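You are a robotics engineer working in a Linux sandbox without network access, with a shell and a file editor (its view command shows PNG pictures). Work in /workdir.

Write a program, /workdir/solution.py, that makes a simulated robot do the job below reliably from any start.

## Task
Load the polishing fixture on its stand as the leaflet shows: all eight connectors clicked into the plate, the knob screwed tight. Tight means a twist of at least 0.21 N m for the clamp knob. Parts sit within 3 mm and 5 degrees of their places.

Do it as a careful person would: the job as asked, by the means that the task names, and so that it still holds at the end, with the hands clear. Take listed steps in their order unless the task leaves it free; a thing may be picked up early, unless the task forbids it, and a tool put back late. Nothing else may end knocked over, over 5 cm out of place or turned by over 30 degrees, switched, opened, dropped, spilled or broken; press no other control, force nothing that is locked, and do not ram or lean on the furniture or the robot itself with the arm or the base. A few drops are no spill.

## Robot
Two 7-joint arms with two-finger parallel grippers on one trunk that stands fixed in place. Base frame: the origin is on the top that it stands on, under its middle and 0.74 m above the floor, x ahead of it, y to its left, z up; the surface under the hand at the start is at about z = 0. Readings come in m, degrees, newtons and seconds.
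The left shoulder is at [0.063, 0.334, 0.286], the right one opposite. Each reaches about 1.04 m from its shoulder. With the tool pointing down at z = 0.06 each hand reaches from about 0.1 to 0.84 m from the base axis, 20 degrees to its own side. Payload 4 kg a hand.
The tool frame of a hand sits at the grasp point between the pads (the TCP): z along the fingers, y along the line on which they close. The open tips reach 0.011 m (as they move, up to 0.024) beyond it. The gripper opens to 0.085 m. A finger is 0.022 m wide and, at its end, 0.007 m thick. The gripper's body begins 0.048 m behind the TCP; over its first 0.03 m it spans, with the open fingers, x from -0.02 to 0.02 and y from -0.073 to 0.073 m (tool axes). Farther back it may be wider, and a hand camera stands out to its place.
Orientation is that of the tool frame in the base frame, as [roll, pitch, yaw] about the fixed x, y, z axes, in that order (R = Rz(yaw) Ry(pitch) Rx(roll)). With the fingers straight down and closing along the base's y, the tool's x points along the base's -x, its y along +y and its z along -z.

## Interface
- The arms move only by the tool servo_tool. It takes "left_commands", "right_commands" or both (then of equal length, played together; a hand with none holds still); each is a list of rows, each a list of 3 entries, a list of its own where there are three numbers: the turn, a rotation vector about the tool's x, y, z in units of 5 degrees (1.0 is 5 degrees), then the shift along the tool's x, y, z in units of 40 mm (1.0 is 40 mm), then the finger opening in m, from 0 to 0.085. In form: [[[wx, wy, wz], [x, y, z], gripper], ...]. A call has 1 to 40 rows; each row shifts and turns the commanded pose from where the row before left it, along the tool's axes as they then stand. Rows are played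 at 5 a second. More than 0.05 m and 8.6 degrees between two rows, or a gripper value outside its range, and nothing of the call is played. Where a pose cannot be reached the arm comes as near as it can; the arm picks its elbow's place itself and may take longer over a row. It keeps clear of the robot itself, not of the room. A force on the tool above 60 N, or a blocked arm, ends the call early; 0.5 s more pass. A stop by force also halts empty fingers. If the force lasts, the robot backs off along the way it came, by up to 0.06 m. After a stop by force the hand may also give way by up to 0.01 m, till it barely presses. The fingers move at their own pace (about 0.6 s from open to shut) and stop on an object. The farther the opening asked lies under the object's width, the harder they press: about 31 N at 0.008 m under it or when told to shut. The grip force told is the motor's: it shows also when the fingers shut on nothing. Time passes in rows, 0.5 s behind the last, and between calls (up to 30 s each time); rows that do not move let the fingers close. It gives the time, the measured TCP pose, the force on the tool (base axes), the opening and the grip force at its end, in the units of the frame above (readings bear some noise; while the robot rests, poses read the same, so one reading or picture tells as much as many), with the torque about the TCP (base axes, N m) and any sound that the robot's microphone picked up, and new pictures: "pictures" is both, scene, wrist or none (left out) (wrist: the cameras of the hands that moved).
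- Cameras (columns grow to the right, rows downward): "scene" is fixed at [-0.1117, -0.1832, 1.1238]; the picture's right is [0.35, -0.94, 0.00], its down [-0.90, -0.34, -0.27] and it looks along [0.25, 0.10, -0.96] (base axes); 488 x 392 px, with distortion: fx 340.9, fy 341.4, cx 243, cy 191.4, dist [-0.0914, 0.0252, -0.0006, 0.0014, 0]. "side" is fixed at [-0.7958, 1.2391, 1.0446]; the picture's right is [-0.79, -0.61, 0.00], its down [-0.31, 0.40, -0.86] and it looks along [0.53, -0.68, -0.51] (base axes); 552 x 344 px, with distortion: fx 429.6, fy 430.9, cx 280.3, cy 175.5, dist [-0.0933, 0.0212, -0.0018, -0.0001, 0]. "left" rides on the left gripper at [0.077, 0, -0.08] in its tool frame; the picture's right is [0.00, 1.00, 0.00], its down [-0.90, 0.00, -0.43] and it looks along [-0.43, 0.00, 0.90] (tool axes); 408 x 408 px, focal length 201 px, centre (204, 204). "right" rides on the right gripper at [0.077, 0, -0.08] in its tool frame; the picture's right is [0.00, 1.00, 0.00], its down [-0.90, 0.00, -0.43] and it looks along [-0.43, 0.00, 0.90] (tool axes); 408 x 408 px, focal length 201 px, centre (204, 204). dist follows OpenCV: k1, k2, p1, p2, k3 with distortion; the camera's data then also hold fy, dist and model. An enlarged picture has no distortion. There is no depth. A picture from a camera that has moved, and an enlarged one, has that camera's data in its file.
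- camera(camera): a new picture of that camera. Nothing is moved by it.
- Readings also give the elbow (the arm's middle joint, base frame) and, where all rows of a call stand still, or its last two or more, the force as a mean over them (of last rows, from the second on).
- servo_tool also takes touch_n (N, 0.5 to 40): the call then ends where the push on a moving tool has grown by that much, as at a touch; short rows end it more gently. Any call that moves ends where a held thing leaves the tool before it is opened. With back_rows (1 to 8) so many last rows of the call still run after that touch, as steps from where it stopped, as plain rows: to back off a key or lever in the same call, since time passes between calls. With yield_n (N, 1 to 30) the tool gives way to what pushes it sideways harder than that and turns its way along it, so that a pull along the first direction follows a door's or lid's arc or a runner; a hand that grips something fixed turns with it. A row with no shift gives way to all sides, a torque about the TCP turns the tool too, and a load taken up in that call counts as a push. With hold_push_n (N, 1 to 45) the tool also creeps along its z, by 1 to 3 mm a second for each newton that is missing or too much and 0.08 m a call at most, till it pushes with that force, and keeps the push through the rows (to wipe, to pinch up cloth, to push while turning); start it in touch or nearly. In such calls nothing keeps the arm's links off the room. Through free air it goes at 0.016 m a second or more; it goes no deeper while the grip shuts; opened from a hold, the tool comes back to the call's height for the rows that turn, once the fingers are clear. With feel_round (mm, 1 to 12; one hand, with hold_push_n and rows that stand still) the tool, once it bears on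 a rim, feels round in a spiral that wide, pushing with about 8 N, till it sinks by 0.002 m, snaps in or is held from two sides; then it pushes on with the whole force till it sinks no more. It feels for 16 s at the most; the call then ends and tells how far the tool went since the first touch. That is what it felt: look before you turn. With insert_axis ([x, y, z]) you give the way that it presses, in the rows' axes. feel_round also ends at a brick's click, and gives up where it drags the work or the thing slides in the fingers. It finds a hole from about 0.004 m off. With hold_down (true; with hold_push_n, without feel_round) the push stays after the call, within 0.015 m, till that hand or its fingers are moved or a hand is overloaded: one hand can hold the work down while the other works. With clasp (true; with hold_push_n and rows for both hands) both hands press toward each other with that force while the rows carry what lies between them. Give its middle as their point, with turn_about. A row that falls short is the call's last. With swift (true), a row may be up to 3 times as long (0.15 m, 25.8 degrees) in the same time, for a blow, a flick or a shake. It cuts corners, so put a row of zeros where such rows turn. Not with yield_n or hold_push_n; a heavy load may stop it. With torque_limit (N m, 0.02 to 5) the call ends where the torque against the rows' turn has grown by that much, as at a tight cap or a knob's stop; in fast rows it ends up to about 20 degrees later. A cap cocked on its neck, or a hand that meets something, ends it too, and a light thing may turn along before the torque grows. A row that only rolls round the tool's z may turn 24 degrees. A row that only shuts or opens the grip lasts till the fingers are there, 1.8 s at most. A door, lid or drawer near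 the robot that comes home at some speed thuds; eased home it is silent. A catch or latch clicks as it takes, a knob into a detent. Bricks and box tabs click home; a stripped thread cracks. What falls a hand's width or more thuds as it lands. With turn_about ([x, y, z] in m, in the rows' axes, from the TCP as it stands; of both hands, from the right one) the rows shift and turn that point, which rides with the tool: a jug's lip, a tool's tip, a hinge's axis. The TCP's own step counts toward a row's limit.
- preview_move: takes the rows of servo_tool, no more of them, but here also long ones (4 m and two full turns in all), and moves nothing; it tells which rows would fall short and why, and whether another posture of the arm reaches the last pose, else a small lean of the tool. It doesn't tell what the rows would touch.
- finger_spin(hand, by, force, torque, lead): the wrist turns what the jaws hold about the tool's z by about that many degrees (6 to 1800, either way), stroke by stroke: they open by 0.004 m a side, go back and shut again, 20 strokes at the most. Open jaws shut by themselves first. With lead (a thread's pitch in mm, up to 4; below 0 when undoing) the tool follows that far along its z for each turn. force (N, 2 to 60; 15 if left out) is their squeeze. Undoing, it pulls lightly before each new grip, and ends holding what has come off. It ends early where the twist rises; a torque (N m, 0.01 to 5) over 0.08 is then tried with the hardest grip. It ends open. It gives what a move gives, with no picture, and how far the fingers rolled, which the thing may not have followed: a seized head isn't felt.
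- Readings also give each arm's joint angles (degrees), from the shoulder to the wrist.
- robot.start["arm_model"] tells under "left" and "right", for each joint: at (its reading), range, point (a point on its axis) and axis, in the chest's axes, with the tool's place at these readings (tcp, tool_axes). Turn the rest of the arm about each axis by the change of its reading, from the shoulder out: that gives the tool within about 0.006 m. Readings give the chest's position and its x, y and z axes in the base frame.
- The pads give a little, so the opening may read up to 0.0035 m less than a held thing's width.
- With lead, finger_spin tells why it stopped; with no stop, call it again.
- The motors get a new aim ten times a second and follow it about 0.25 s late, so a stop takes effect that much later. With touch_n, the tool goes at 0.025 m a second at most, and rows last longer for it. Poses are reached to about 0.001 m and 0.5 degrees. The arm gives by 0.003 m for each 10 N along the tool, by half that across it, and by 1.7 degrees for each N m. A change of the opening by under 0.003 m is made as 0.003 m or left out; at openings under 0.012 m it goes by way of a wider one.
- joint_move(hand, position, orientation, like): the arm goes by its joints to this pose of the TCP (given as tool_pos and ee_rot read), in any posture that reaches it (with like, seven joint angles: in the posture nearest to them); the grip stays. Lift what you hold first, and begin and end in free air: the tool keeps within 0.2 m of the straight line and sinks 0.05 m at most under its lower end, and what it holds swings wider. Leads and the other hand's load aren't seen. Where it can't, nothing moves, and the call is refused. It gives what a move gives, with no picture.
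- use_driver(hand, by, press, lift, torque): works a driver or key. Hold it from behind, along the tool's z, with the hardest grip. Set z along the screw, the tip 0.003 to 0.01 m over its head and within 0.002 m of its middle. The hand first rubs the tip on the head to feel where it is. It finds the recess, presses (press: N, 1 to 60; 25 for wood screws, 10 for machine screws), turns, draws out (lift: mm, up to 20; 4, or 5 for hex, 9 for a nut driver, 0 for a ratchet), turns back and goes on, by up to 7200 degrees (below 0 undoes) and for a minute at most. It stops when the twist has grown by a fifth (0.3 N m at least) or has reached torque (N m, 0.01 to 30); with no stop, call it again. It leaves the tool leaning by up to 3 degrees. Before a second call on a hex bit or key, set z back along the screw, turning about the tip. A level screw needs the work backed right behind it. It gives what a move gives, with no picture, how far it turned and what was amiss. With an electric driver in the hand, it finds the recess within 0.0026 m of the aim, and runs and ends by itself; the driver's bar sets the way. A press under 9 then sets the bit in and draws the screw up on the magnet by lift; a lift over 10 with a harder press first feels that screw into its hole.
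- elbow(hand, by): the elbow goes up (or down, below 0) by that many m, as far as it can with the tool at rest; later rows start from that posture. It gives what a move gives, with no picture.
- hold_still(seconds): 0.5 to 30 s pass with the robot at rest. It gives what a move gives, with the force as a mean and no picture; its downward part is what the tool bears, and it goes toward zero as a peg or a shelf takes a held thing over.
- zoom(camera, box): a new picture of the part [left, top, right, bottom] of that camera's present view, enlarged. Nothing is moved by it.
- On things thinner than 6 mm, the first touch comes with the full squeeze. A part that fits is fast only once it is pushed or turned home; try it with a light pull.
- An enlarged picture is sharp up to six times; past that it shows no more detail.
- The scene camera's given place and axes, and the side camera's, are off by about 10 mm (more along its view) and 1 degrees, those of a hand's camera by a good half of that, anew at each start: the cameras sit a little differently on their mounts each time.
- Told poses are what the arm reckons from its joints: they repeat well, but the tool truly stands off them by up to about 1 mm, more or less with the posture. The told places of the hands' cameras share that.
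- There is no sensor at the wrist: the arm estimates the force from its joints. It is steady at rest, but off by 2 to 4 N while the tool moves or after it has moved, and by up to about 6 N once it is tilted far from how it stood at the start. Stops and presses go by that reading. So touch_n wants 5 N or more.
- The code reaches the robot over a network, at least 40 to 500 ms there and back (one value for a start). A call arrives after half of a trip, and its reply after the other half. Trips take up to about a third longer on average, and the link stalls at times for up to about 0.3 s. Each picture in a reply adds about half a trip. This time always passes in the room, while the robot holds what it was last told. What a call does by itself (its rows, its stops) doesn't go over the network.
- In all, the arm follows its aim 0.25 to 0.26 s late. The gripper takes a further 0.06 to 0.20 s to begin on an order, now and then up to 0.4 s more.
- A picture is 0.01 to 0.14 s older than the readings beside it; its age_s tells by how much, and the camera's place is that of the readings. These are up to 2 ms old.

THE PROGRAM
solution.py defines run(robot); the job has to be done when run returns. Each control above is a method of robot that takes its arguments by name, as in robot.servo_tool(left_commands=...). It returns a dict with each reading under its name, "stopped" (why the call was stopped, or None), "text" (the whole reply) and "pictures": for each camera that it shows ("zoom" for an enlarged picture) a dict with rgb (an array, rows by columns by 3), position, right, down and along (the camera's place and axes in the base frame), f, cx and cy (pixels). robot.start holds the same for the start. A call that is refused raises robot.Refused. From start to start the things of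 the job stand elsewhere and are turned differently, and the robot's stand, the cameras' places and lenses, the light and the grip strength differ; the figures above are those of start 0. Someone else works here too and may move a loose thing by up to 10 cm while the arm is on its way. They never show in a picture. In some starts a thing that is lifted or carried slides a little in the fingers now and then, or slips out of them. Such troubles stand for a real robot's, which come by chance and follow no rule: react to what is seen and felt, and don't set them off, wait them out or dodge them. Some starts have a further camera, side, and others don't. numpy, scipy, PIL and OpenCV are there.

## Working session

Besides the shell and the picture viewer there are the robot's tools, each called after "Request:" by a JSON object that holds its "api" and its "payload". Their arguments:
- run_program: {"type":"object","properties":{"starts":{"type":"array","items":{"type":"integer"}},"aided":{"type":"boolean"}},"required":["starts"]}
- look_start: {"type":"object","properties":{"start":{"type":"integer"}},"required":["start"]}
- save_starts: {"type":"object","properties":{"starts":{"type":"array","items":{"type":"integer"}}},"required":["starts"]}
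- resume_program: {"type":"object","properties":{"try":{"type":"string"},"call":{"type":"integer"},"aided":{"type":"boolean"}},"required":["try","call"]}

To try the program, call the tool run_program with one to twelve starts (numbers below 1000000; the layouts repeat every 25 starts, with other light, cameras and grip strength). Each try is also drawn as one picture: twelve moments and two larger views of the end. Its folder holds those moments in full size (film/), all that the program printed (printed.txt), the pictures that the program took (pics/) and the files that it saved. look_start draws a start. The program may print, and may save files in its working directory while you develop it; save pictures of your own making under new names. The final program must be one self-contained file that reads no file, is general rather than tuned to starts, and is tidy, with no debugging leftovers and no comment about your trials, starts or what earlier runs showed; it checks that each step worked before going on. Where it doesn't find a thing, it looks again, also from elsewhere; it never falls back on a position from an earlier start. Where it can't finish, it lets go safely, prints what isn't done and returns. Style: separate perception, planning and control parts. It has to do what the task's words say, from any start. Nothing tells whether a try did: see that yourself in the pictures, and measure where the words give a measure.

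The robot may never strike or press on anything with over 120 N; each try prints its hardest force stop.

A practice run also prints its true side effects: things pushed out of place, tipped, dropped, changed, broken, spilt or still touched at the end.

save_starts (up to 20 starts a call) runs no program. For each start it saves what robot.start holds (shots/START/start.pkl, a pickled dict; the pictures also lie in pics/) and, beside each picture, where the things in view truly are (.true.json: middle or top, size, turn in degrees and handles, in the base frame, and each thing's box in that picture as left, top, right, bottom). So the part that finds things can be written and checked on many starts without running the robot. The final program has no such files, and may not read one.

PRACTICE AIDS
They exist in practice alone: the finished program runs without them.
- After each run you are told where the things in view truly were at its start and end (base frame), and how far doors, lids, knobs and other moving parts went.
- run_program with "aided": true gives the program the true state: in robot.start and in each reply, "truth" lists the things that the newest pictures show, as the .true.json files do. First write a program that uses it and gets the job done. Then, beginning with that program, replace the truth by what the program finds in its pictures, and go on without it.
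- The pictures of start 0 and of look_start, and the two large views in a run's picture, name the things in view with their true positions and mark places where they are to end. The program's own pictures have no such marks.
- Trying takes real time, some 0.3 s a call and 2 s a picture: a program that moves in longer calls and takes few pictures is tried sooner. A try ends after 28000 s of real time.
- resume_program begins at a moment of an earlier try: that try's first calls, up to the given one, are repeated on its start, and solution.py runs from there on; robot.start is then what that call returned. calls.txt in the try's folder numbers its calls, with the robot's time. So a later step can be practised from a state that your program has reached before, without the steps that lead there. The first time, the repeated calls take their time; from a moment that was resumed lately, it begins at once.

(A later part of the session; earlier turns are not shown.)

```bash
cd /workdir && ls && wc -l src/*.py debug.py && cat build.sh
```

```text
base0.py
build.sh
cal0.pkl
cals.pkl
debug.py
dev.py
ed.py
emb.py
exp.py
final.py
fit0.py
found.pkl
hv.py
lay.py
lv.py
m1.py
m10.py
m11.py
m12.py
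m13.py
m14.py
m15.py
m16.py
m17.py
m18.py
m19.py
m2.py
m20.py
m21.py
m22.py
m23.py
m24.py
m25.py
m26.py
m3.py
m4.py
m5.py
m6.py
m7.py
m8.py
m9.py
mounts.py
old
p1.py
p2.py
p3.py
par0.pkl
pics
runs
shots
show.py
solution.py
src
start0
t.py
tools.py
v
walls.pkl
xbase.py
  121 src/a_geom.py
  201 src/b_view.py
  130 src/c_parts.py
  106 src/d2_conn.py
  122 src/d_search.py
   42 src/e_world.py
  250 src/f_arm.py
  293 src/g_plan.py
  160 src/h_control.py
  391 src/i_job.py
   59 debug.py
 1875 total
#!/bin/bash
cd /workdir; cat src/a_*.py src/b_*.py src/c_*.py src/d_*.py src/d2_*.py src/e_*.py src/f_*.py src/g_*.py src/h_*.py src/i_*.py > final.py
if [ "$1" = final ]; then cp final.py solution.py; else cat final.py debug.py $@ > solution.py; fi
python3 -m pyflakes final.py 2>/dev/null; python3 -c "import final" && wc -l final.py
```

```bash
cd /workdir && cat src/a_geom.py src/b_view.py src/c_parts.py
```

```text
"""Load the polishing fixture: plate, eight connectors, boot guide, two ring weights, clamp knob.

The file has four parts. Perception turns pictures into poses of parts, planning turns poses into
grasps and paths, control drives the arms, and the job runs the steps of the leaflet and checks each.
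Lengths are in metres and angles in degrees, unless a name or a docstring says millimetres.
"""
import copy
import itertools
from dataclasses import dataclass, field, replace

import cv2
import numpy as np
from scipy import ndimage
from scipy.optimize import linear_sum_assignment
from scipy.spatial.transform import Rotation

cv2.setNumThreads(1)

MM = 1e-3
UP = np.array([0.0, 0.0, 1.0])
WIDEST = 0.085


# ======================================================================================================
# Geometry
# ======================================================================================================

def frame(position=(0, 0, 0), turn=None):
    pose = np.eye(4)
    pose[:3, 3] = position
    if turn is not None:
        pose[:3, :3] = turn
    return pose


def turning(vector):
    """The matrix of a rotation vector in degrees."""
    return cv2.Rodrigues(np.radians(np.asarray(vector, float)))[0]


def rotations(axis, angles):
    cross = np.cross(np.eye(3), axis)
    angles = np.radians(angles)[..., None, None]
    return np.eye(3) + np.sin(angles) * cross + (1 - np.cos(angles)) * (cross @ cross)


def turn_vector(turn):
    return Rotation.from_matrix(turn).as_rotvec(degrees=True)


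def upright(x, y, z=0.0, yaw=0.0):
    return frame((x, y, z), turning((0, 0, yaw)))


def inverse(pose):
    return frame(-pose[:3, :3].T @ pose[:3, 3], pose[:3, :3].T)


def apply(pose, points):
    return np.asarray(points) @ pose[:3, :3].T + pose[:3, 3]


def shifted(pose, by):
    return frame(pose[:3, 3] + by, pose[:3, :3])


def yaw_of(pose):
    return np.degrees(np.arctan2(pose[1, 0], pose[0, 0]))


def lean_of(pose):
    return np.degrees(np.arccos(np.clip(pose[2, 2], -1, 1)))


def heading(angle):
    return np.array([np.cos(np.radians(angle)), np.sin(np.radians(angle)), 0.0])


def unit(vectors):
    return vectors / np.maximum(np.linalg.norm(vectors, axis=-1, keepdims=True), 1e-12)


def apart(one, other):
    """The level distance between two poses."""
    return np.hypot(*(one[:2, 3] - other[:2, 3]))


def pointing_down(yaw, tilt=0.0):
    """Tool axes with the camera side towards yaw; a positive tilt raises the camera side."""
    return turning((0, 0, yaw)) @ np.diag([1.0, -1.0, -1.0]) @ turning((0, tilt, 0))


def box(x, y, z):
    """The two corners of a box whose ranges are given in millimetres."""
    return np.sort(np.array([x, y, z], float), axis=1).T * MM


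def box_corners(low, high):
    return np.array(list(itertools.product(*zip(low, high))))


def ring_points(radius, height, count=16):
    return np.array([radius * heading(angle) + height * UP for angle in np.arange(count) * 360 / count])


def finger_reach(gap):
    """How far the fingertips stand beyond the TCP."""
    return np.sqrt(57.15 ** 2 - (gap / 2 / MM - 5.6) ** 2) * MM - 32.35 * MM


def finger_boxes(gap):
    """The fingers, their links and the palm as boxes in the tool frame."""
    half, tip, shut = gap / 2 / MM, finger_reach(gap) / MM, 1 - gap / WIDEST
    spans = [(11, (half, half + 7), (tip - 12, tip)), (11, (half, half + 14), (tip - 42, tip - 11)),
             (20, (0, 20), (-80, -48)), (20, (0, 40), (-80, -62))]
    for width, start, end in ((19.5, (half + 8.3, tip - 45.5), (13.2, -77)),
                              (14, (half + 25.7, tip - 51), (62 - 7 * shut, -87 + 24 * shut))):
        joints = np.linspace(start, end, 4)
        for ends in zip(joints, joints[1:]):
            spans.append((width, *zip(np.min(ends, axis=0) - 6.5, np.max(ends, axis=0) + 6.5)))
    return np.array([box((-width, width), side * np.array(y), z) for width, y, z in spans for side in (-1, 1)])


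# ======================================================================================================
# Perception
# ======================================================================================================

SIGHT_LINE = frame((0.077, 0.0, -0.08), turning((0, -25.5, 0)))


def told_pose(picture):
    axes = np.stack([picture["right"], picture["down"], picture["along"]], axis=1)
    return frame(picture["position"], Rotation.from_matrix(axes).as_matrix())


class View:
    """A picture and the pose of its camera; a hand's picture also knows the tool's pose and the fingers' gap."""

    def __init__(self, picture, pose, tool=None, gap=None):
        self.image = picture["rgb"].astype(np.float32)
        self.pose, self.tool, self.gap = pose, tool, gap
        self.focal = np.array([picture["f"], picture.get("fy", picture["f"])])
        self.centre = np.array([picture["cx"], picture["cy"]]) - 0.5
        self.distortion = picture.get("dist")
        self.size = np.array(self.image.shape[1::-1])
        self.free = np.ones(self.image.shape[:2], np.uint8)
        if gap is not None:
            for low, high in finger_boxes(gap):
                self.hide(apply(self.tool, box_corners(low - MM, high + MM)))

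    @property
    def eye(self):
        return self.pose[:3, 3]

    def hide(self, points):
        """Leave out what lies behind a convex body."""
        pixels = np.clip(self.project(points), -1e4, 1e4)
        cv2.fillConvexPoly(self.free, cv2.convexHull(np.round(pixels).astype(np.int32)), 0)

    def project(self, points):
        local = (points - self.eye) @ self.pose[:3, :3]
        flat = local[..., :2] / np.maximum(local[..., 2:], 1e-4)
        if self.distortion is not None:
            k1, k2, p1, p2, k3 = self.distortion
            x, y = np.moveaxis(np.clip(flat, -2, 2), -1, 0)
            r2 = x * x + y * y
            scale = 1 + r2 * (k1 + r2 * (k2 + r2 * k3))
            flat = np.stack([x * scale + 2 * p1 * x * y + p2 * (r2 + 2 * x * x),
                             y * scale + 2 * p2 * x * y + p1 * (r2 + 2 * y * y)], axis=-1)
        return flat * self.focal + self.centre

    def shows(self, pixels, border=2):
        inside = np.clip(pixels, border, self.size - 1 - border)
        column, row = np.moveaxis(inside.astype(int), -1, 0)
        return np.all(inside == pixels, axis=-1) & (self.free[row, column] > 0)

    def brightness(self):
        return np.log(self.image.mean(axis=2) + 15)

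    def is_blue(self):
        image = cv2.GaussianBlur(self.image, None, 0.8)
        return (image @ np.float32([-0.5, -0.5, 1]) > 0.11 * (image.sum(axis=2) + 30)).astype(np.float32)

    def pixels_per_mm(self, point):
        return self.focal[0] * MM / max((point - self.eye) @ self.pose[:3, 2], 0.01)


def sample(image, pixels):
    return cv2.remap(image, pixels.astype(np.float32), None, cv2.INTER_LINEAR, borderMode=cv2.BORDER_REPLICATE)


class Outline:
    """Sample points on the edges of a part, in its own frame.

    Each has a tangent and an outward normal. Its contrast is 1 where the picture is brighter outside
    the edge, -1 where it is darker and 0 where either can be. Its facing is 1 if the edge shows only
    while its normal faces the camera, -1 if only while it faces away, and 0 if it always shows.
    """

    def __init__(self, *pieces):
        self.rows = np.vstack(pieces)
        self.points = self.rows[:, 0:3] * MM
        self.tangents, self.normals = self.rows[:, 3:6], self.rows[:, 6:9]
        self.contrast, self.facing = self.rows[:, 9], self.rows[:, 10]


def edge_rows(points, tangents, normals, contrast, facing):
    ones = np.ones((len(points), 1))
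    return np.hstack([points, ones * tangents, ones * normals, ones * contrast, ones * facing])


def line_edge(start, end, normal, count, contrast=0, facing=0):
    """Samples on a straight edge given in millimetres."""
    return edge_rows(np.linspace(start, end, count), unit(np.subtract(end, start, dtype=float)), normal, contrast, facing)


def circle_edge(centre, radius, count, contrast=0, facing=0):
    """Samples on a level circle given in millimetres."""
    normals = np.array([heading(angle) for angle in np.arange(count) * 360 / count])
    return edge_rows(np.add(centre, radius * normals), np.cross(UP, normals), normals, contrast, facing)


def polygon_edge(centre, sides, count, contrast=0, facing=0):
    """Samples on a level polygon; each side is (direction, distance, half length) in millimetres."""
    rows = []
    for direction, distance, half in sides:
        normal, along = heading(direction), heading(direction + 90) * half * 0.8
        middle = np.add(centre, normal * distance)
        rows.append(line_edge(middle - along, middle + along, normal, count, contrast, facing))
    return np.vstack(rows)


def rectangle_edge(centre, length, width, count, contrast=0, facing=0):
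    sides = [(0, length / 2, width / 2), (90, width / 2, length / 2), (180, length / 2, width / 2), (270, width / 2, length / 2)]
    return polygon_edge(centre, sides, count, contrast, facing)


def block_edge(centre, length, width, height, count, contrast):
    """The silhouette of a block: its foot on the near sides, its top on the far ones."""
    return np.vstack([rectangle_edge(centre, length, width, count, contrast, 1),
                      rectangle_edge(np.add(centre, height * UP), length, width, count, contrast, -1)])


PROFILE_STEP = 0.5
SLOPE_KERNEL = (lambda s: (s * np.exp(-s * s / 1.3) / np.sum(s * s * np.exp(-s * s / 1.3)))[None])(np.arange(-5, 6) * PROFILE_STEP)
FAINTEST_EDGE = 2.0


def find_edges(view, outline, pose, window):
    """Look across each visible sample for an edge.

    Gives the samples' indices, the normals in the picture, the pixels found and whether one was found.
    """
    points, turn = apply(pose, outline.points), pose[:3, :3].T
    normals = outline.normals @ turn
    pixels = view.project(points)
    visible = view.shows(pixels) & (outline.facing * np.sum((view.eye - points) * normals, axis=1) >= 0)
    index = np.flatnonzero(visible)
    if not len(index):
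        return index, np.zeros((0, 2)), np.zeros((0, 2)), np.zeros(0, bool)
    points, pixels = points[index], pixels[index]
    along = unit(view.project(points + 1e-4 * outline.tangents[index] @ turn) - pixels)
    across = along[:, ::-1] * (1, -1)
    across *= np.where(np.sum(across * (view.project(points + 1e-4 * normals[index]) - pixels), axis=1) < 0, -1, 1)[:, None]
    reach = int(window / PROFILE_STEP) + 6
    offsets = np.arange(-reach, reach + 1) * PROFILE_STEP
    line = pixels[:, None] + across[:, None] * offsets[:, None]
    profile = sum(sample(view.image, line + side * along[:, None]) for side in (-1.2, 0, 1.2)) / 3
    slope = cv2.filter2D(profile, -1, SLOPE_KERNEL)[:, 5:-5]
    strength = np.sqrt(np.mean(slope ** 2, axis=2))
    left, middle, right, offsets = strength[:, :-2], strength[:, 1:-1], strength[:, 2:], offsets[6:-6]
    peak = (middle >= left) & (middle > right) & (middle > FAINTEST_EDGE)
    peak &= outline.contrast[index, None] * slope[:, 1:-1].sum(axis=2) >= 0
    merit = peak * np.sqrt(middle) * np.exp(-0.5 * (offsets / window) ** 2)
    best = np.arange(len(index)), merit.argmax(axis=1)
    nudge = 0.5 * (left[best] - right[best]) / np.minimum(left[best] - 2 * middle[best] + right[best], -1e-6)
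    found = pixels + across * (offsets[best[1]] + PROFILE_STEP * np.clip(nudge, -1, 1))[:, None]
    return index, across, found, peak[best]


@dataclass
class Fit:
    """A fitted pose, the share of the visible samples that lie on an edge, and the share that is visible."""
    pose: np.ndarray
    score: float
    seen: float


def fit_outline(views, outline, pose, spread, windows, axes=None, tolerance=0.8):
    """Move an outline onto the edges in the views.

    spread tells how far the pose may be off along (mm) and about (degrees) the given axes, the base's
    by default. windows are the pixels searched to either side, round by round.
    """
    axes = np.eye(3) if axes is None else axes
    spread = np.maximum(spread, 1e-4)
    change = np.zeros(6)

    def moved(by):
        return frame(pose[:3, 3] + axes @ by[:3] * MM, turning(axes @ by[3:]) @ pose[:3, :3])

    def misses(by):
        at = moved(by)
        return np.concatenate([np.sum((view.project(apply(at, outline.points[index])) - found) * across, axis=1)
                               for view, (index, across, found, _) in zip(views, edges)])

    for window in windows:
        edges = [find_edges(view, outline, moved(change), window) for view in views]
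        found_any = np.concatenate([edge[3] for edge in edges])
        if found_any.sum() < 5:
            return Fit(moved(change), 0.0, 0.0)
        miss = misses(change)
        jacobian = np.stack([(misses(change + 0.01 * step) - miss) / 0.01 for step in np.eye(6)], axis=1)
        step = np.zeros(6)
        for scale in window * np.array([1.0, 0.5, 0.3, 0.2, 0.15, 0.15]):
            weight = found_any / (1 + ((miss + jacobian @ step) / scale) ** 2) ** 2 / max(scale, 0.6) ** 2
            normal = (jacobian.T * weight) @ jacobian + np.diag(spread ** -2.0)
            step = -np.linalg.solve(normal, (jacobian.T * weight) @ miss + change / spread ** 2)
        change += step
    on_edge = found_any & (np.abs(misses(change)) < tolerance)
    expected = len(views) * np.sum(np.where(outline.facing == 0, 1.0, 0.5))
    return Fit(moved(change), float(on_edge.mean()), len(on_edge) / expected)


SOCKET_SPOTS = np.array([48 * heading(22.5 + 45 * k) for k in range(8)])
SLOT_SPOTS = np.array([(42 * (k - 1.5), 0, 0) for k in range(4)])


def slab_edge(length, width, height, chamfer, count, contrast):
    return block_edge((0, 0, chamfer), length, width, height - 2 * chamfer, count, contrast)


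def pedestal_edge(height, distance):
    return polygon_edge((0, 0, height), [(11.25 + 22.5 * k, distance, 7.2) for k in range(16)], 2, -1)


def ring_outline(radius):
    return Outline(circle_edge((0, 0, 13.8), radius - 0.1, 48), circle_edge((0, 0, 14), 6.7, 20, 1, -1),
                   circle_edge((0, 0, 14), 6.7, 20, 0, 1))


STAND_OUTLINE = Outline(slab_edge(160, 110, 8, 2, 18, 1), pedestal_edge(30, 36.3), pedestal_edge(29, 37.3))
PLATE_OUTLINE = Outline(circle_edge((0, 0, 10), 64.92, 80, 0, -1), circle_edge((0, 0, 10), 64.92, 40, 0, 1),
                        *[block_edge(spot + 10 * UP, 15.22, 14.2, 3, 4, 1) for spot in SOCKET_SPOTS],
                        *[circle_edge((side * 26, 0, 10), 4.58, 12) for side in (-1, 1)])
GUIDE_OUTLINE = Outline(circle_edge((0, 0, 4), 62, 80, 0, -1), circle_edge((0, 0, 0), 62, 80, 0, 1),
                        *[circle_edge(spot + 4 * UP, 5.25, 12, 1) for spot in SOCKET_SPOTS])
HOLDER_OUTLINE = Outline(slab_edge(170, 44, 8, 1.5, 12, 0),
                         *[block_edge(spot + 8 * UP, 16.78, 15.8, 9, 4, -1) for spot in SLOT_SPOTS])
KNOB_OUTLINE = Outline(circle_edge((0, 0, 14), 15.5, 60, 1, -1), circle_edge((0, 0, 6), 15.85, 60, 1, 1))
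KNOB_CAP_OUTLINE = Outline(circle_edge((0, 0, 17.4), 12.3, 40), circle_edge((0, 0, 16.2), 13.52, 40), circle_edge((0, 0, 6), 15.85, 30, 1, 1))


def open_fingers_outline(gap):
    """The edges of both open fingertips that the hand's own camera sees, in the tool frame."""
    half = gap / 2 / MM
    pieces = []
    for side in (-1, 1):
        def at(x, out, z):
            return x, side * (half + out), z
        pieces += [line_edge(at(-10.73, 0, -24), at(-10.73, 0, 4), (-1, 0, 0), 20, 1),
                   line_edge(at(-5.5, 0, 11.32), at(5.5, 0, 11.32), (0, 0, 1), 10, 1),
                   line_edge(at(11.24, 1.53, -24.5), at(11.24, 1.5, 3), (0, side, 0), 20, 1),
                   line_edge(at(11.24, 6.57, -24.5), at(11.24, 6.53, -3), (0, side, 0), 16, -1),
                   line_edge(at(11.24, 2, -26), at(11.24, 5.5, -26), (0, 0, 1), 8),
                   line_edge(at(9.7, 1.5, 10), at(9.7, 5.5, 10), (0, 0, 1), 8),
                   line_edge(at(6.5, 14.17, -22), at(6.5, 14.15, -12), (0, side, 0), 8, 1)]
    return Outline(*pieces)


def edge_support(view, channel, outline, poses, reach):
    """For each pose, how well a channel of the picture changes across the outline, reach pixels to either side."""
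    grey = cv2.GaussianBlur(channel, None, reach / 2)
    turns = poses[:, :3, :3].transpose(0, 2, 1)
    points, normals = outline.points @ turns + poses[:, None, :3, 3], outline.normals @ turns
    pixels = view.project(points)
    across = unit(view.project(points + 1e-4 * outline.tangents @ turns) - pixels)[..., ::-1] * (1, -1)
    across *= np.sign(np.sum(across * (view.project(points + 1e-4 * normals) - pixels), axis=-1, keepdims=True)) * reach
    step = sample(grey, pixels + across) - sample(grey, pixels - across)
    step = np.where(outline.contrast == 0, np.abs(step), outline.contrast * step)
    visible = view.shows(pixels) & (outline.facing * np.sum((view.eye - points) * normals, axis=-1) >= 0)
    return np.mean(np.tanh(step / 0.3) * visible, axis=1)


def find_mount(views):
    """Where the camera truly sits on the hand, from enlarged views of the open fingers."""
    outline, tool = open_fingers_outline(views[0].gap), views[0].tool
    for view in views:
        view.free[:] = 1
    steps = np.arange(-8, 9) * 1.5 * MM
    shifts = np.array(list(itertools.product(steps, steps, steps))) @ views[0].pose[:3, :3].T
    poses = np.array([shifted(tool, shift) for shift in shifts])
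    support = sum(edge_support(view, view.brightness(), outline, poses, 5) for view in views)
    fits = [fit_outline(views, outline, poses[k], (5, 5, 5, 0.7, 0.7, 0.7), (8, 6, 4, 3, 2, 2), tool[:3, :3])
            for k in np.argsort(-support)[:3]]
    best = max(fits, key=lambda fit: fit.score)
    return inverse(best.pose) @ views[0].pose, best.score


def board_outline():
    foot, top, side = np.array(LEAFLET_FOOT), np.array(LEAFLET_TOP), np.array([210.0, 0, 0])
    up = unit(top - foot)
    return Outline(line_edge(foot - 0.95 * side, foot + 0.95 * side, -up, 30), line_edge(top - 0.95 * side, top + 0.95 * side, up, 20),
                   *[line_edge(foot + sign * side + 10 * up, top + sign * side - 10 * up, (sign, 0, 0), 20) for sign in (-1, 1)])


LEAFLET_FOOT, LEAFLET_TOP = (0, -96.5, 2), (0, 54.5, 265)


@dataclass(frozen=True, eq=False)
class Kind:
    """What a kind of part looks like.

    size is its length, width and height in mm, and it repeats after period degrees. A round part's
    profile lists radii and heights that enclose it. Its edges stray from its outline by rough mm.
    """
    name: str
    size: tuple
    period: float
    outline: Outline
    profile: tuple = ()
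    rough: float = 0.3

    @property
    def is_round(self):
        return bool(self.profile)

    @property
    def radius(self):
        return (self.size[0] if self.is_round else np.hypot(*self.size[:2])) / 2 * MM

    def covers(self, point):
        """Whether a point, given in the part's frame, lies over its footprint."""
        return np.hypot(*point[:2]) < self.radius if self.is_round else np.all(np.abs(point[:2]) < np.multiply(self.size[:2], MM / 2))

    def hull(self, grow=0.0):
        """Points that enclose the part, with grow mm to spare."""
        if self.is_round:
            return np.vstack([ring_points(radius + grow, height) for radius, height in self.profile]) * MM
        length, width, height = np.add(self.size, (2 * grow, 2 * grow, grow))
        return box_corners((-length / 2, -width / 2, -grow), (length / 2, width / 2, height)) * MM


STAND = Kind("stand", (160, 110, 40), 180, STAND_OUTLINE)
HOLDER = Kind("connector holder", (170, 44, 17), 180, HOLDER_OUTLINE)
PLATE = Kind("polishing plate", (130, 130, 95), 180, PLATE_OUTLINE, ((65, 0), (65, 13), (6, 95)))
GUIDE = Kind("boot guide", (124, 124, 28.5), 45, GUIDE_OUTLINE, ((62, 0), (62, 4), (15, 28.5)))
LARGE_RING = Kind("large ring weight", (56, 56, 14), 0, ring_outline(28), ((28, 0), (28, 14)))
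SMALL_RING = Kind("small ring weight", (42, 42, 14), 0, ring_outline(21), ((21, 0), (21, 14)))
KNOB = Kind("clamp knob", (32, 32, 18), 0, KNOB_OUTLINE, ((16, 0), (16, 18)), 0.5)
CONNECTOR = Kind("connector", (9, 8, 55), 180, None)
LEAFLET = Kind("leaflet", (420, 193, 265), 360, board_outline())
```

```bash
cd /workdir && cat src/d_search.py src/d2_conn.py src/e_world.py
```

```text
def mat_share(view):
    """For each pixel, how much it looks like the bench mat: the greenest wide surface in the picture."""
    image = cv2.GaussianBlur(view.image, None, 0.7)
    light = image.sum(axis=2) + 1
    tint = image / light[..., None]
    green = (tint @ (-0.6, 1, -0.4)) * (view.free > 0) * (light > 150)
    seeds = green >= np.percentile(green, 90)
    off = np.linalg.norm(tint - np.median(tint[seeds], axis=0), axis=2)
    return np.clip((0.04 - off) / 0.015, 0, 1).astype(np.float32) * (light > 0.42 * np.median(light[seeds]))


class TableMap:
    """A view laid flat on the table: 1 where something lies, -1 on the bare mat, 0 where it isn't shown."""

    def __init__(self, view, centre, reach, cell=2.5 * MM, height=8 * MM):
        steps = np.arange(-reach, reach, cell)
        self.cell, self.slack = cell, (1.5 + 1.2 / view.pixels_per_mm(np.append(centre[:2], 0))) * MM
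        self.points = np.stack(np.broadcast_arrays(centre[0] + steps, centre[1] + steps[:, None], height), axis=-1)
        pixels = view.project(self.points)
        self.filled = ((1 - 2 * sample(mat_share(view), pixels)) * view.shows(pixels)).astype(np.float32)

    def stencil(self, length, width, is_round, yaw, band=12 * MM):
        half = int((np.hypot(length, width) / 2 + self.slack + band) / self.cell) + 1
        y, x = np.mgrid[-half:half + 1, -half:half + 1] * self.cell
        along, across, _ = np.moveaxis(np.stack([x, y, 0 * x], axis=-1) @ turning((0, 0, yaw)), -1, 0)
        out = np.hypot(x, y) - length / 2 if is_round else np.maximum(np.abs(along) - length / 2, np.abs(across) - width / 2)
        inside = np.clip(-out / self.slack, 0, 1) * (out > -band)
        around = np.clip(out / self.slack - 0.3, 0, 1) * (out < self.slack + band)
        return ((inside / inside.sum() - around / around.sum()) / 2).astype(np.float32)

    def guesses(self, kind, count=3, least=0.6):
        """The poses at which the kind's footprint stands out best against the mat."""
        yaws = [0] if kind.is_round else np.arange(0, 180, 6)
        length, width = np.array(kind.size[:2]) * MM
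        match = np.array([cv2.filter2D(self.filled, -1, self.stencil(length, width, kind.is_round, yaw),
                                       borderType=cv2.BORDER_CONSTANT) for yaw in yaws])
        best, poses = match.max(axis=0), []
        while len(poses) < count and best.max() > least:
            row, column = np.unravel_index(best.argmax(), best.shape)
            poses.append(upright(*self.points[row, column, :2], 0, yaws[match[:, row, column].argmax()]))
            best[np.linalg.norm(self.points - self.points[row, column], axis=-1) < max(0.7 * width, 0.04)] = 0
        return poses


def fit_on_table(view, kind, pose, any_yaw=False):
    """Fit a part that stands upright within a few millimetres of the pose."""
    scale = view.pixels_per_mm(pose[:3, 3])
    starts = [pose]
    if any_yaw and kind.is_round and kind.period:
        shifts = list(itertools.product((-2 * MM, 0, 2 * MM), repeat=2))
        poses = np.array([pose @ upright(x, y, 0, yaw) for yaw in np.arange(0, 45, 3) for x, y in shifts])
        best = poses[edge_support(view, view.brightness(), kind.outline, poses, max(1.5, 2 * scale)).argmax()]
        starts = [best @ upright(0, 0, 0, yaw) for yaw in np.arange(0, kind.period, 45)]
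    windows = np.maximum(np.array([5, 3, 1.5, 0.8, 0.5]) * scale, 2)
    spread = (4, 4, 0.7 * (kind.radius > 0.02), 0, 0, 4 if kind.period else 0)
    outline = kind.outline or connector_outline(view, pose)
    fits = [fit_outline([view], outline, start, spread, windows, tolerance=max(0.6, kind.rough * scale)) for start in starts]
    return max(fits, key=lambda fit: fit.score)


def guess_leaflet(view):
    """The pose at which the board's foot and sides stand out best against the mat, facing the robot's side."""
    rows = LEAFLET.outline.rows
    sparse = Outline(rows[(rows[:, 2] < 150)][::2])
    sparse.contrast[:] = 1
    mat = mat_share(view) * 0.4
    spots = np.array(list(itertools.product(np.arange(0.1, 0.9, 0.02), np.arange(-0.6, 0.6, 0.02), [0])))
    found = []
    for yaw in np.arange(-170, -10, 4):
        poses = np.tile(upright(0, 0, 0, yaw), (len(spots), 1, 1))
        poses[:, :3, 3] = spots
        support = edge_support(view, mat, sparse, poses, 16 * view.pixels_per_mm(np.array([0.4, 0, 0])))
        found.append((support.max(), poses[support.argmax()]))
    return [pose for _, pose in sorted(found, key=lambda pair: -pair[0])[:4]]


def fit_leaflet(views, pose, off):
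    scale = min(view.pixels_per_mm(pose[:3, 3]) for view in views)
    windows = np.maximum(off * scale * np.array([1, 0.6, 0.35, 0.2, 0.1, 0.05]), 2)
    return fit_outline(views, LEAFLET.outline, pose, (off, off, off / 3, 0, 0, off / 8), windows, tolerance=1.2)


def mat_corners(view):
    """The corners of the part of the mat that the view shows, counter-clockwise."""
    table = TableMap(view, (0.3, 0), 1.1, 5 * MM, 0.0)
    bare = cv2.morphologyEx((table.filled < -0.8).astype(np.uint8), cv2.MORPH_OPEN, np.ones((4, 4)))
    count, labels, stats, _ = cv2.connectedComponentsWithStats(bare)
    wide = [k for k in range(1, count) if stats[k, cv2.CC_STAT_AREA] * table.cell ** 2 > 0.006]
    hull = cv2.convexHull(table.points[np.isin(labels, wide)][:, :2].astype(np.float32))
    return cv2.approxPolyDP(hull, 0.012, True)[:, 0].astype(float)


def bench_frame(stand, leaflet):
    """The stand's frame, which is square with the bench, turned so that y points to the leaflet's side."""
    return stand @ upright(0, 0, 0, 0 if stand[:3, 1] @ leaflet[:3, 1] > 0 else 180)


def find_partition(corners, bench, leaflet):
    """The frame of the partition, which stands behind both the mat and the leaflet; y points through it."""
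    feet = apply(leaflet, [(-0.21, 0.1, 0), (0.21, 0.1, 0)])[:, :2]
    return bench @ upright(0, np.max((np.vstack([corners, feet]) - bench[:2, 3]) @ bench[:2, 1]))


def placed_outline(kind, pose):
    rows = kind.outline.rows.copy()
    rows[:, 0:3] = apply(pose, kind.outline.points) / MM
    rows[:, 3:6], rows[:, 6:9] = kind.outline.tangents @ pose[:3, :3].T, kind.outline.normals @ pose[:3, :3].T
    return rows


def find_drift(view, landmarks):
    """The move that takes a fixed camera from its told place to the one from which it sees the (kind, pose) landmarks."""
    eye = frame(view.eye)
    outline = Outline(*[placed_outline(kind, inverse(eye) @ pose) for kind, pose in landmarks])
    coarse = Outline(outline.rows[::3])
    steps = np.arange(-12, 13) * 4 * MM
    poses = np.array([shifted(eye, (x, y, 0)) for x in steps for y in steps])
    start = poses[edge_support(view, view.brightness(), coarse, poses, 2).argmax()]
    fit = fit_outline([view], outline, start, (10, 10, 15, 0.6, 0.6, 0.8), (5, 4, 3, 2, 2))
    return eye @ inverse(fit.pose), fit.score


CONNECTOR_BODY = np.vstack([box_corners((-2.6, -2.1, 0), (2.6, 2.1, 1)), box_corners((-3.8, -3.3, 24), (3.8, 3.3, 25)),
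                            box_corners((-4.5, -3.5, 1.9), (4.5, 3.5, 24.3)), box_corners((-4, -4, 1.9), (4, 4, 24.3))])
CONNECTOR_BOOT = np.vstack([ring_points(4.0, 26), ring_points(3.9, 34), ring_points(1.8, 55)])


def connector_outline(view, pose):
    """The silhouette of a connector's body and boot tip as this view sees it."""
    eye = apply(inverse(pose), view.eye) / MM

    def pixels(points):
        return view.project(apply(pose, points * MM)).astype(np.float32)

    rows = []
    for piece, other in ((CONNECTOR_BODY, CONNECTOR_BOOT), (CONNECTOR_BOOT, CONNECTOR_BODY)):
        corners, cover = piece[cv2.convexHull(pixels(piece), returnPoints=False)[:, 0]], cv2.convexHull(pixels(other))
        for start, end in zip(corners, np.roll(corners, 1, axis=0)):
            count = round(np.linalg.norm(end - start) / (1.8 if abs(end[2] - start[2]) > 5 else 0.7))
            if count and (piece is CONNECTOR_BODY or start[2] == end[2] == 55):
                normal, inset = unit(np.cross(end - start, eye - start)), (end - start) / count / 2
                edge = line_edge(start + inset, end - inset, normal * np.sign(normal @ (start - piece.mean(axis=0))), count)
                rows += [row for row, pixel in zip(edge, pixels(edge[:, :3])) if cv2.pointPolygonTest(cover, tuple(map(float, pixel)), True) < -2]
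    return Outline(*rows)


def shows_connector(view, pose):
    """Whether the view is blue all along a connector at this pose; None if it can't see there."""
    pixels = view.project(apply(pose, np.outer(np.linspace(14, 42, 15), UP) * MM))
    pixels = pixels[view.shows(pixels)]
    return bool(sample(view.is_blue(), pixels[None]).mean() > 0.7) if len(pixels) > 5 else None


def slid_poses(tool, pose, step):
    """The poses of a held part after it has slid sideways and down (mm) and swung between the pads, and those three amounts."""
    pads = frame(apply(tool, (0, 0, 0.018)), np.column_stack([np.cross(UP, tool[:3, 1]), tool[:3, 1], -UP]))
    ranges = np.arange(-6, 6.1, step), np.arange(-8, 16.1, step), np.arange(-10, 10.1, step) * 3
    slides = np.stack(np.meshgrid(*ranges), axis=-1).reshape(-1, 3)
    moves = np.tile(np.eye(4), (len(slides), 1, 1))
    moves[:, :3, :3], moves[:, [0, 2], 3] = rotations(np.eye(3)[1], slides[:, 2]), slides[:, :2] * MM
    return pads @ moves @ np.linalg.inv(pads) @ pose, slides


def fit_between_pads(view, outline, pose, reach, twist, has_slid):
    """One view hardly tells a part's depth, so its height and its swing are kept unless it has slid."""
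    scale = view.pixels_per_mm(pose[:3, 3])
    windows = np.maximum(np.array([reach, 0.6 * reach, 0.7, 0.4, 0.3]) * scale, 2)
    axes = np.column_stack([unit(np.cross(UP, view.tool[:3, 1])), view.tool[:3, 1], UP])
    return fit_outline([view], outline, pose, (1.5, 0.8, 1.5 * has_slid, 1.0, 3 * has_slid, twist), windows, axes, max(0.7, 0.2 * scale))


def connector_support(view, poses):
    """For each pose, how well the blue between the fingers begins and ends where that connector would."""
    eye, step = apply(inverse(view.tool), view.eye), 0.05
    bearings = np.arange(15, 75, step)
    pixels = view.project(apply(view.tool, np.outer(eye[2] + eye[0] / np.tan(np.radians(bearings)), UP)))[None]
    blue = sample(view.is_blue(), pixels)[0]
    slope = ndimage.gaussian_filter1d(np.log(sample(view.image, pixels)[0] + 15), 2, axis=0, order=1)
    edge = np.tanh(np.linalg.norm(slope, axis=1) / 0.06)
    edge = 0.3 * edge + 0.7 * ndimage.maximum_filter1d(edge, 15)
    local = inverse(view.tool) @ poses
    corners = np.vstack([CONNECTOR_BODY, CONNECTOR_BOOT[::4]]) * MM
    x, z = (local[:, axis, :3] @ corners.T + local[:, axis, 3:] - eye[axis] for axis in (0, 2))
    spans = np.clip((np.degrees(np.arctan2(-x, z)) - bearings[0]) / step, 15, len(bearings) - 16).astype(int)
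    first, last, total = spans.min(axis=1), spans.max(axis=1), np.cumsum(blue)
    return 4 * (total[last] - total[first]) / (last - first + 1) + edge[first] + edge[last] - 0.4 * (blue[first - 14] + blue[last + 14])


def fit_held_connector(view, pose, height_known):
    poses, slides = slid_poses(view.tool, pose, 0.5)
    steady = np.all(np.abs(slides) <= (0.5, 0, 0), axis=1)
    unlikely = 0.15 * np.linalg.norm(slides / (1.5, 6, 10), axis=1) + 0.65 * ~steady
    if height_known:
        unlikely = np.where(np.all(np.abs(slides) <= (3, 0, 6), axis=1), 0.02 * np.linalg.norm(slides / (1, 1, 2), axis=1), np.inf)
    start = poses[np.argmax(connector_support(view, poses) - unlikely)]
    view = copy.copy(view)
    view.free = np.ones_like(view.free)
    for side in (-1, 1):
        view.hide(apply(view.tool, [(x * MM, side * (view.gap / 2 + out * MM), finger_reach(view.gap) - back * MM)
                                    for x, back in ((-11, 36), (11, 36), (11, 2), (6, -0.5), (-11, 0)) for out in (-0.7, 7)]))
    return fit_between_pads(view, connector_outline(view, start), start, 1.2, 0.5, False)


def at_height(eye, pose, height):
    """The pose moved along the line of sight, which leaves it looking the same, until it has this height."""
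    sight = pose[:3, 3] - eye
    return shifted(pose, sight * (height - pose[2, 3]) / sight[2])


def has_slid(before, after):
    """Whether two measures of a held part differ by more than their scatter."""
    return np.linalg.norm(after[:3, 3] - before[:3, 3]) > 1.6 * MM or np.linalg.norm(after[:3, 2] - before[:3, 2]) > np.radians(2.8)


def fit_held(view, kind, pose, height_known=False):
    """Fit a part that was last seen at this pose in the fingers."""
    if kind is CONNECTOR:
        return fit_held_connector(view, pose, height_known)
    outline = KNOB_CAP_OUTLINE if kind is KNOB else kind.outline
    steady, slid = (fit_between_pads(view, outline, pose, 2.5, 2, free) for free in (False, True))
    if slid.score < 0.7:
        poses = slid_poses(view.tool, pose, 2)[0]
        support = edge_support(view, view.brightness(), outline, poses, max(1.5, 1.2 * view.pixels_per_mm(pose[:3, 3])))
        others = [fit_between_pads(view, outline, poses[k], 2.5, 2, True) for k in np.argsort(-support)[:8]]
        slid = max([slid, *others], key=lambda fit: fit.score + 0.1 * (fit is slid))
    return slid if has_slid(pose, slid.pose) and (slid.score > steady.score + 0.05 or has_slid(pose, steady.pose)) else steady


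@dataclass(eq=False)
class Thing:
    """A part and its place, in the base frame or in that of what carries it: another part or a hand."""
    kind: Kind
    place: np.ndarray
    carrier: object = None

    @property
    def pose(self):
        return self.place if self.carrier is None else self.carrier.pose @ self.place

    def put(self, pose, carrier=None):
        self.place, self.carrier = pose if carrier is None else inverse(carrier.pose) @ pose, carrier


@dataclass
class World:
    """What is known of the bench: the things whose places are known, and those that are still to be found."""
    things: list = field(default_factory=list)
    lost: list = field(default_factory=list)
    mat: np.ndarray = None
    partition: np.ndarray = None

    def all(self, kind):
        return [thing for thing in self.things if thing.kind is kind]

    def one(self, kind):
        return next(iter(self.all(kind)), None)

    def on(self, carrier):
        return [thing for thing in self.things if thing.carrier is carrier]

    def lose(self, thing):
        self.things.remove(thing)
        self.lost.append(thing)

    def find(self, thing, pose, carrier=None):
        thing.put(pose, carrier)
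        self.lost.remove(thing)
        self.things.append(thing)
```

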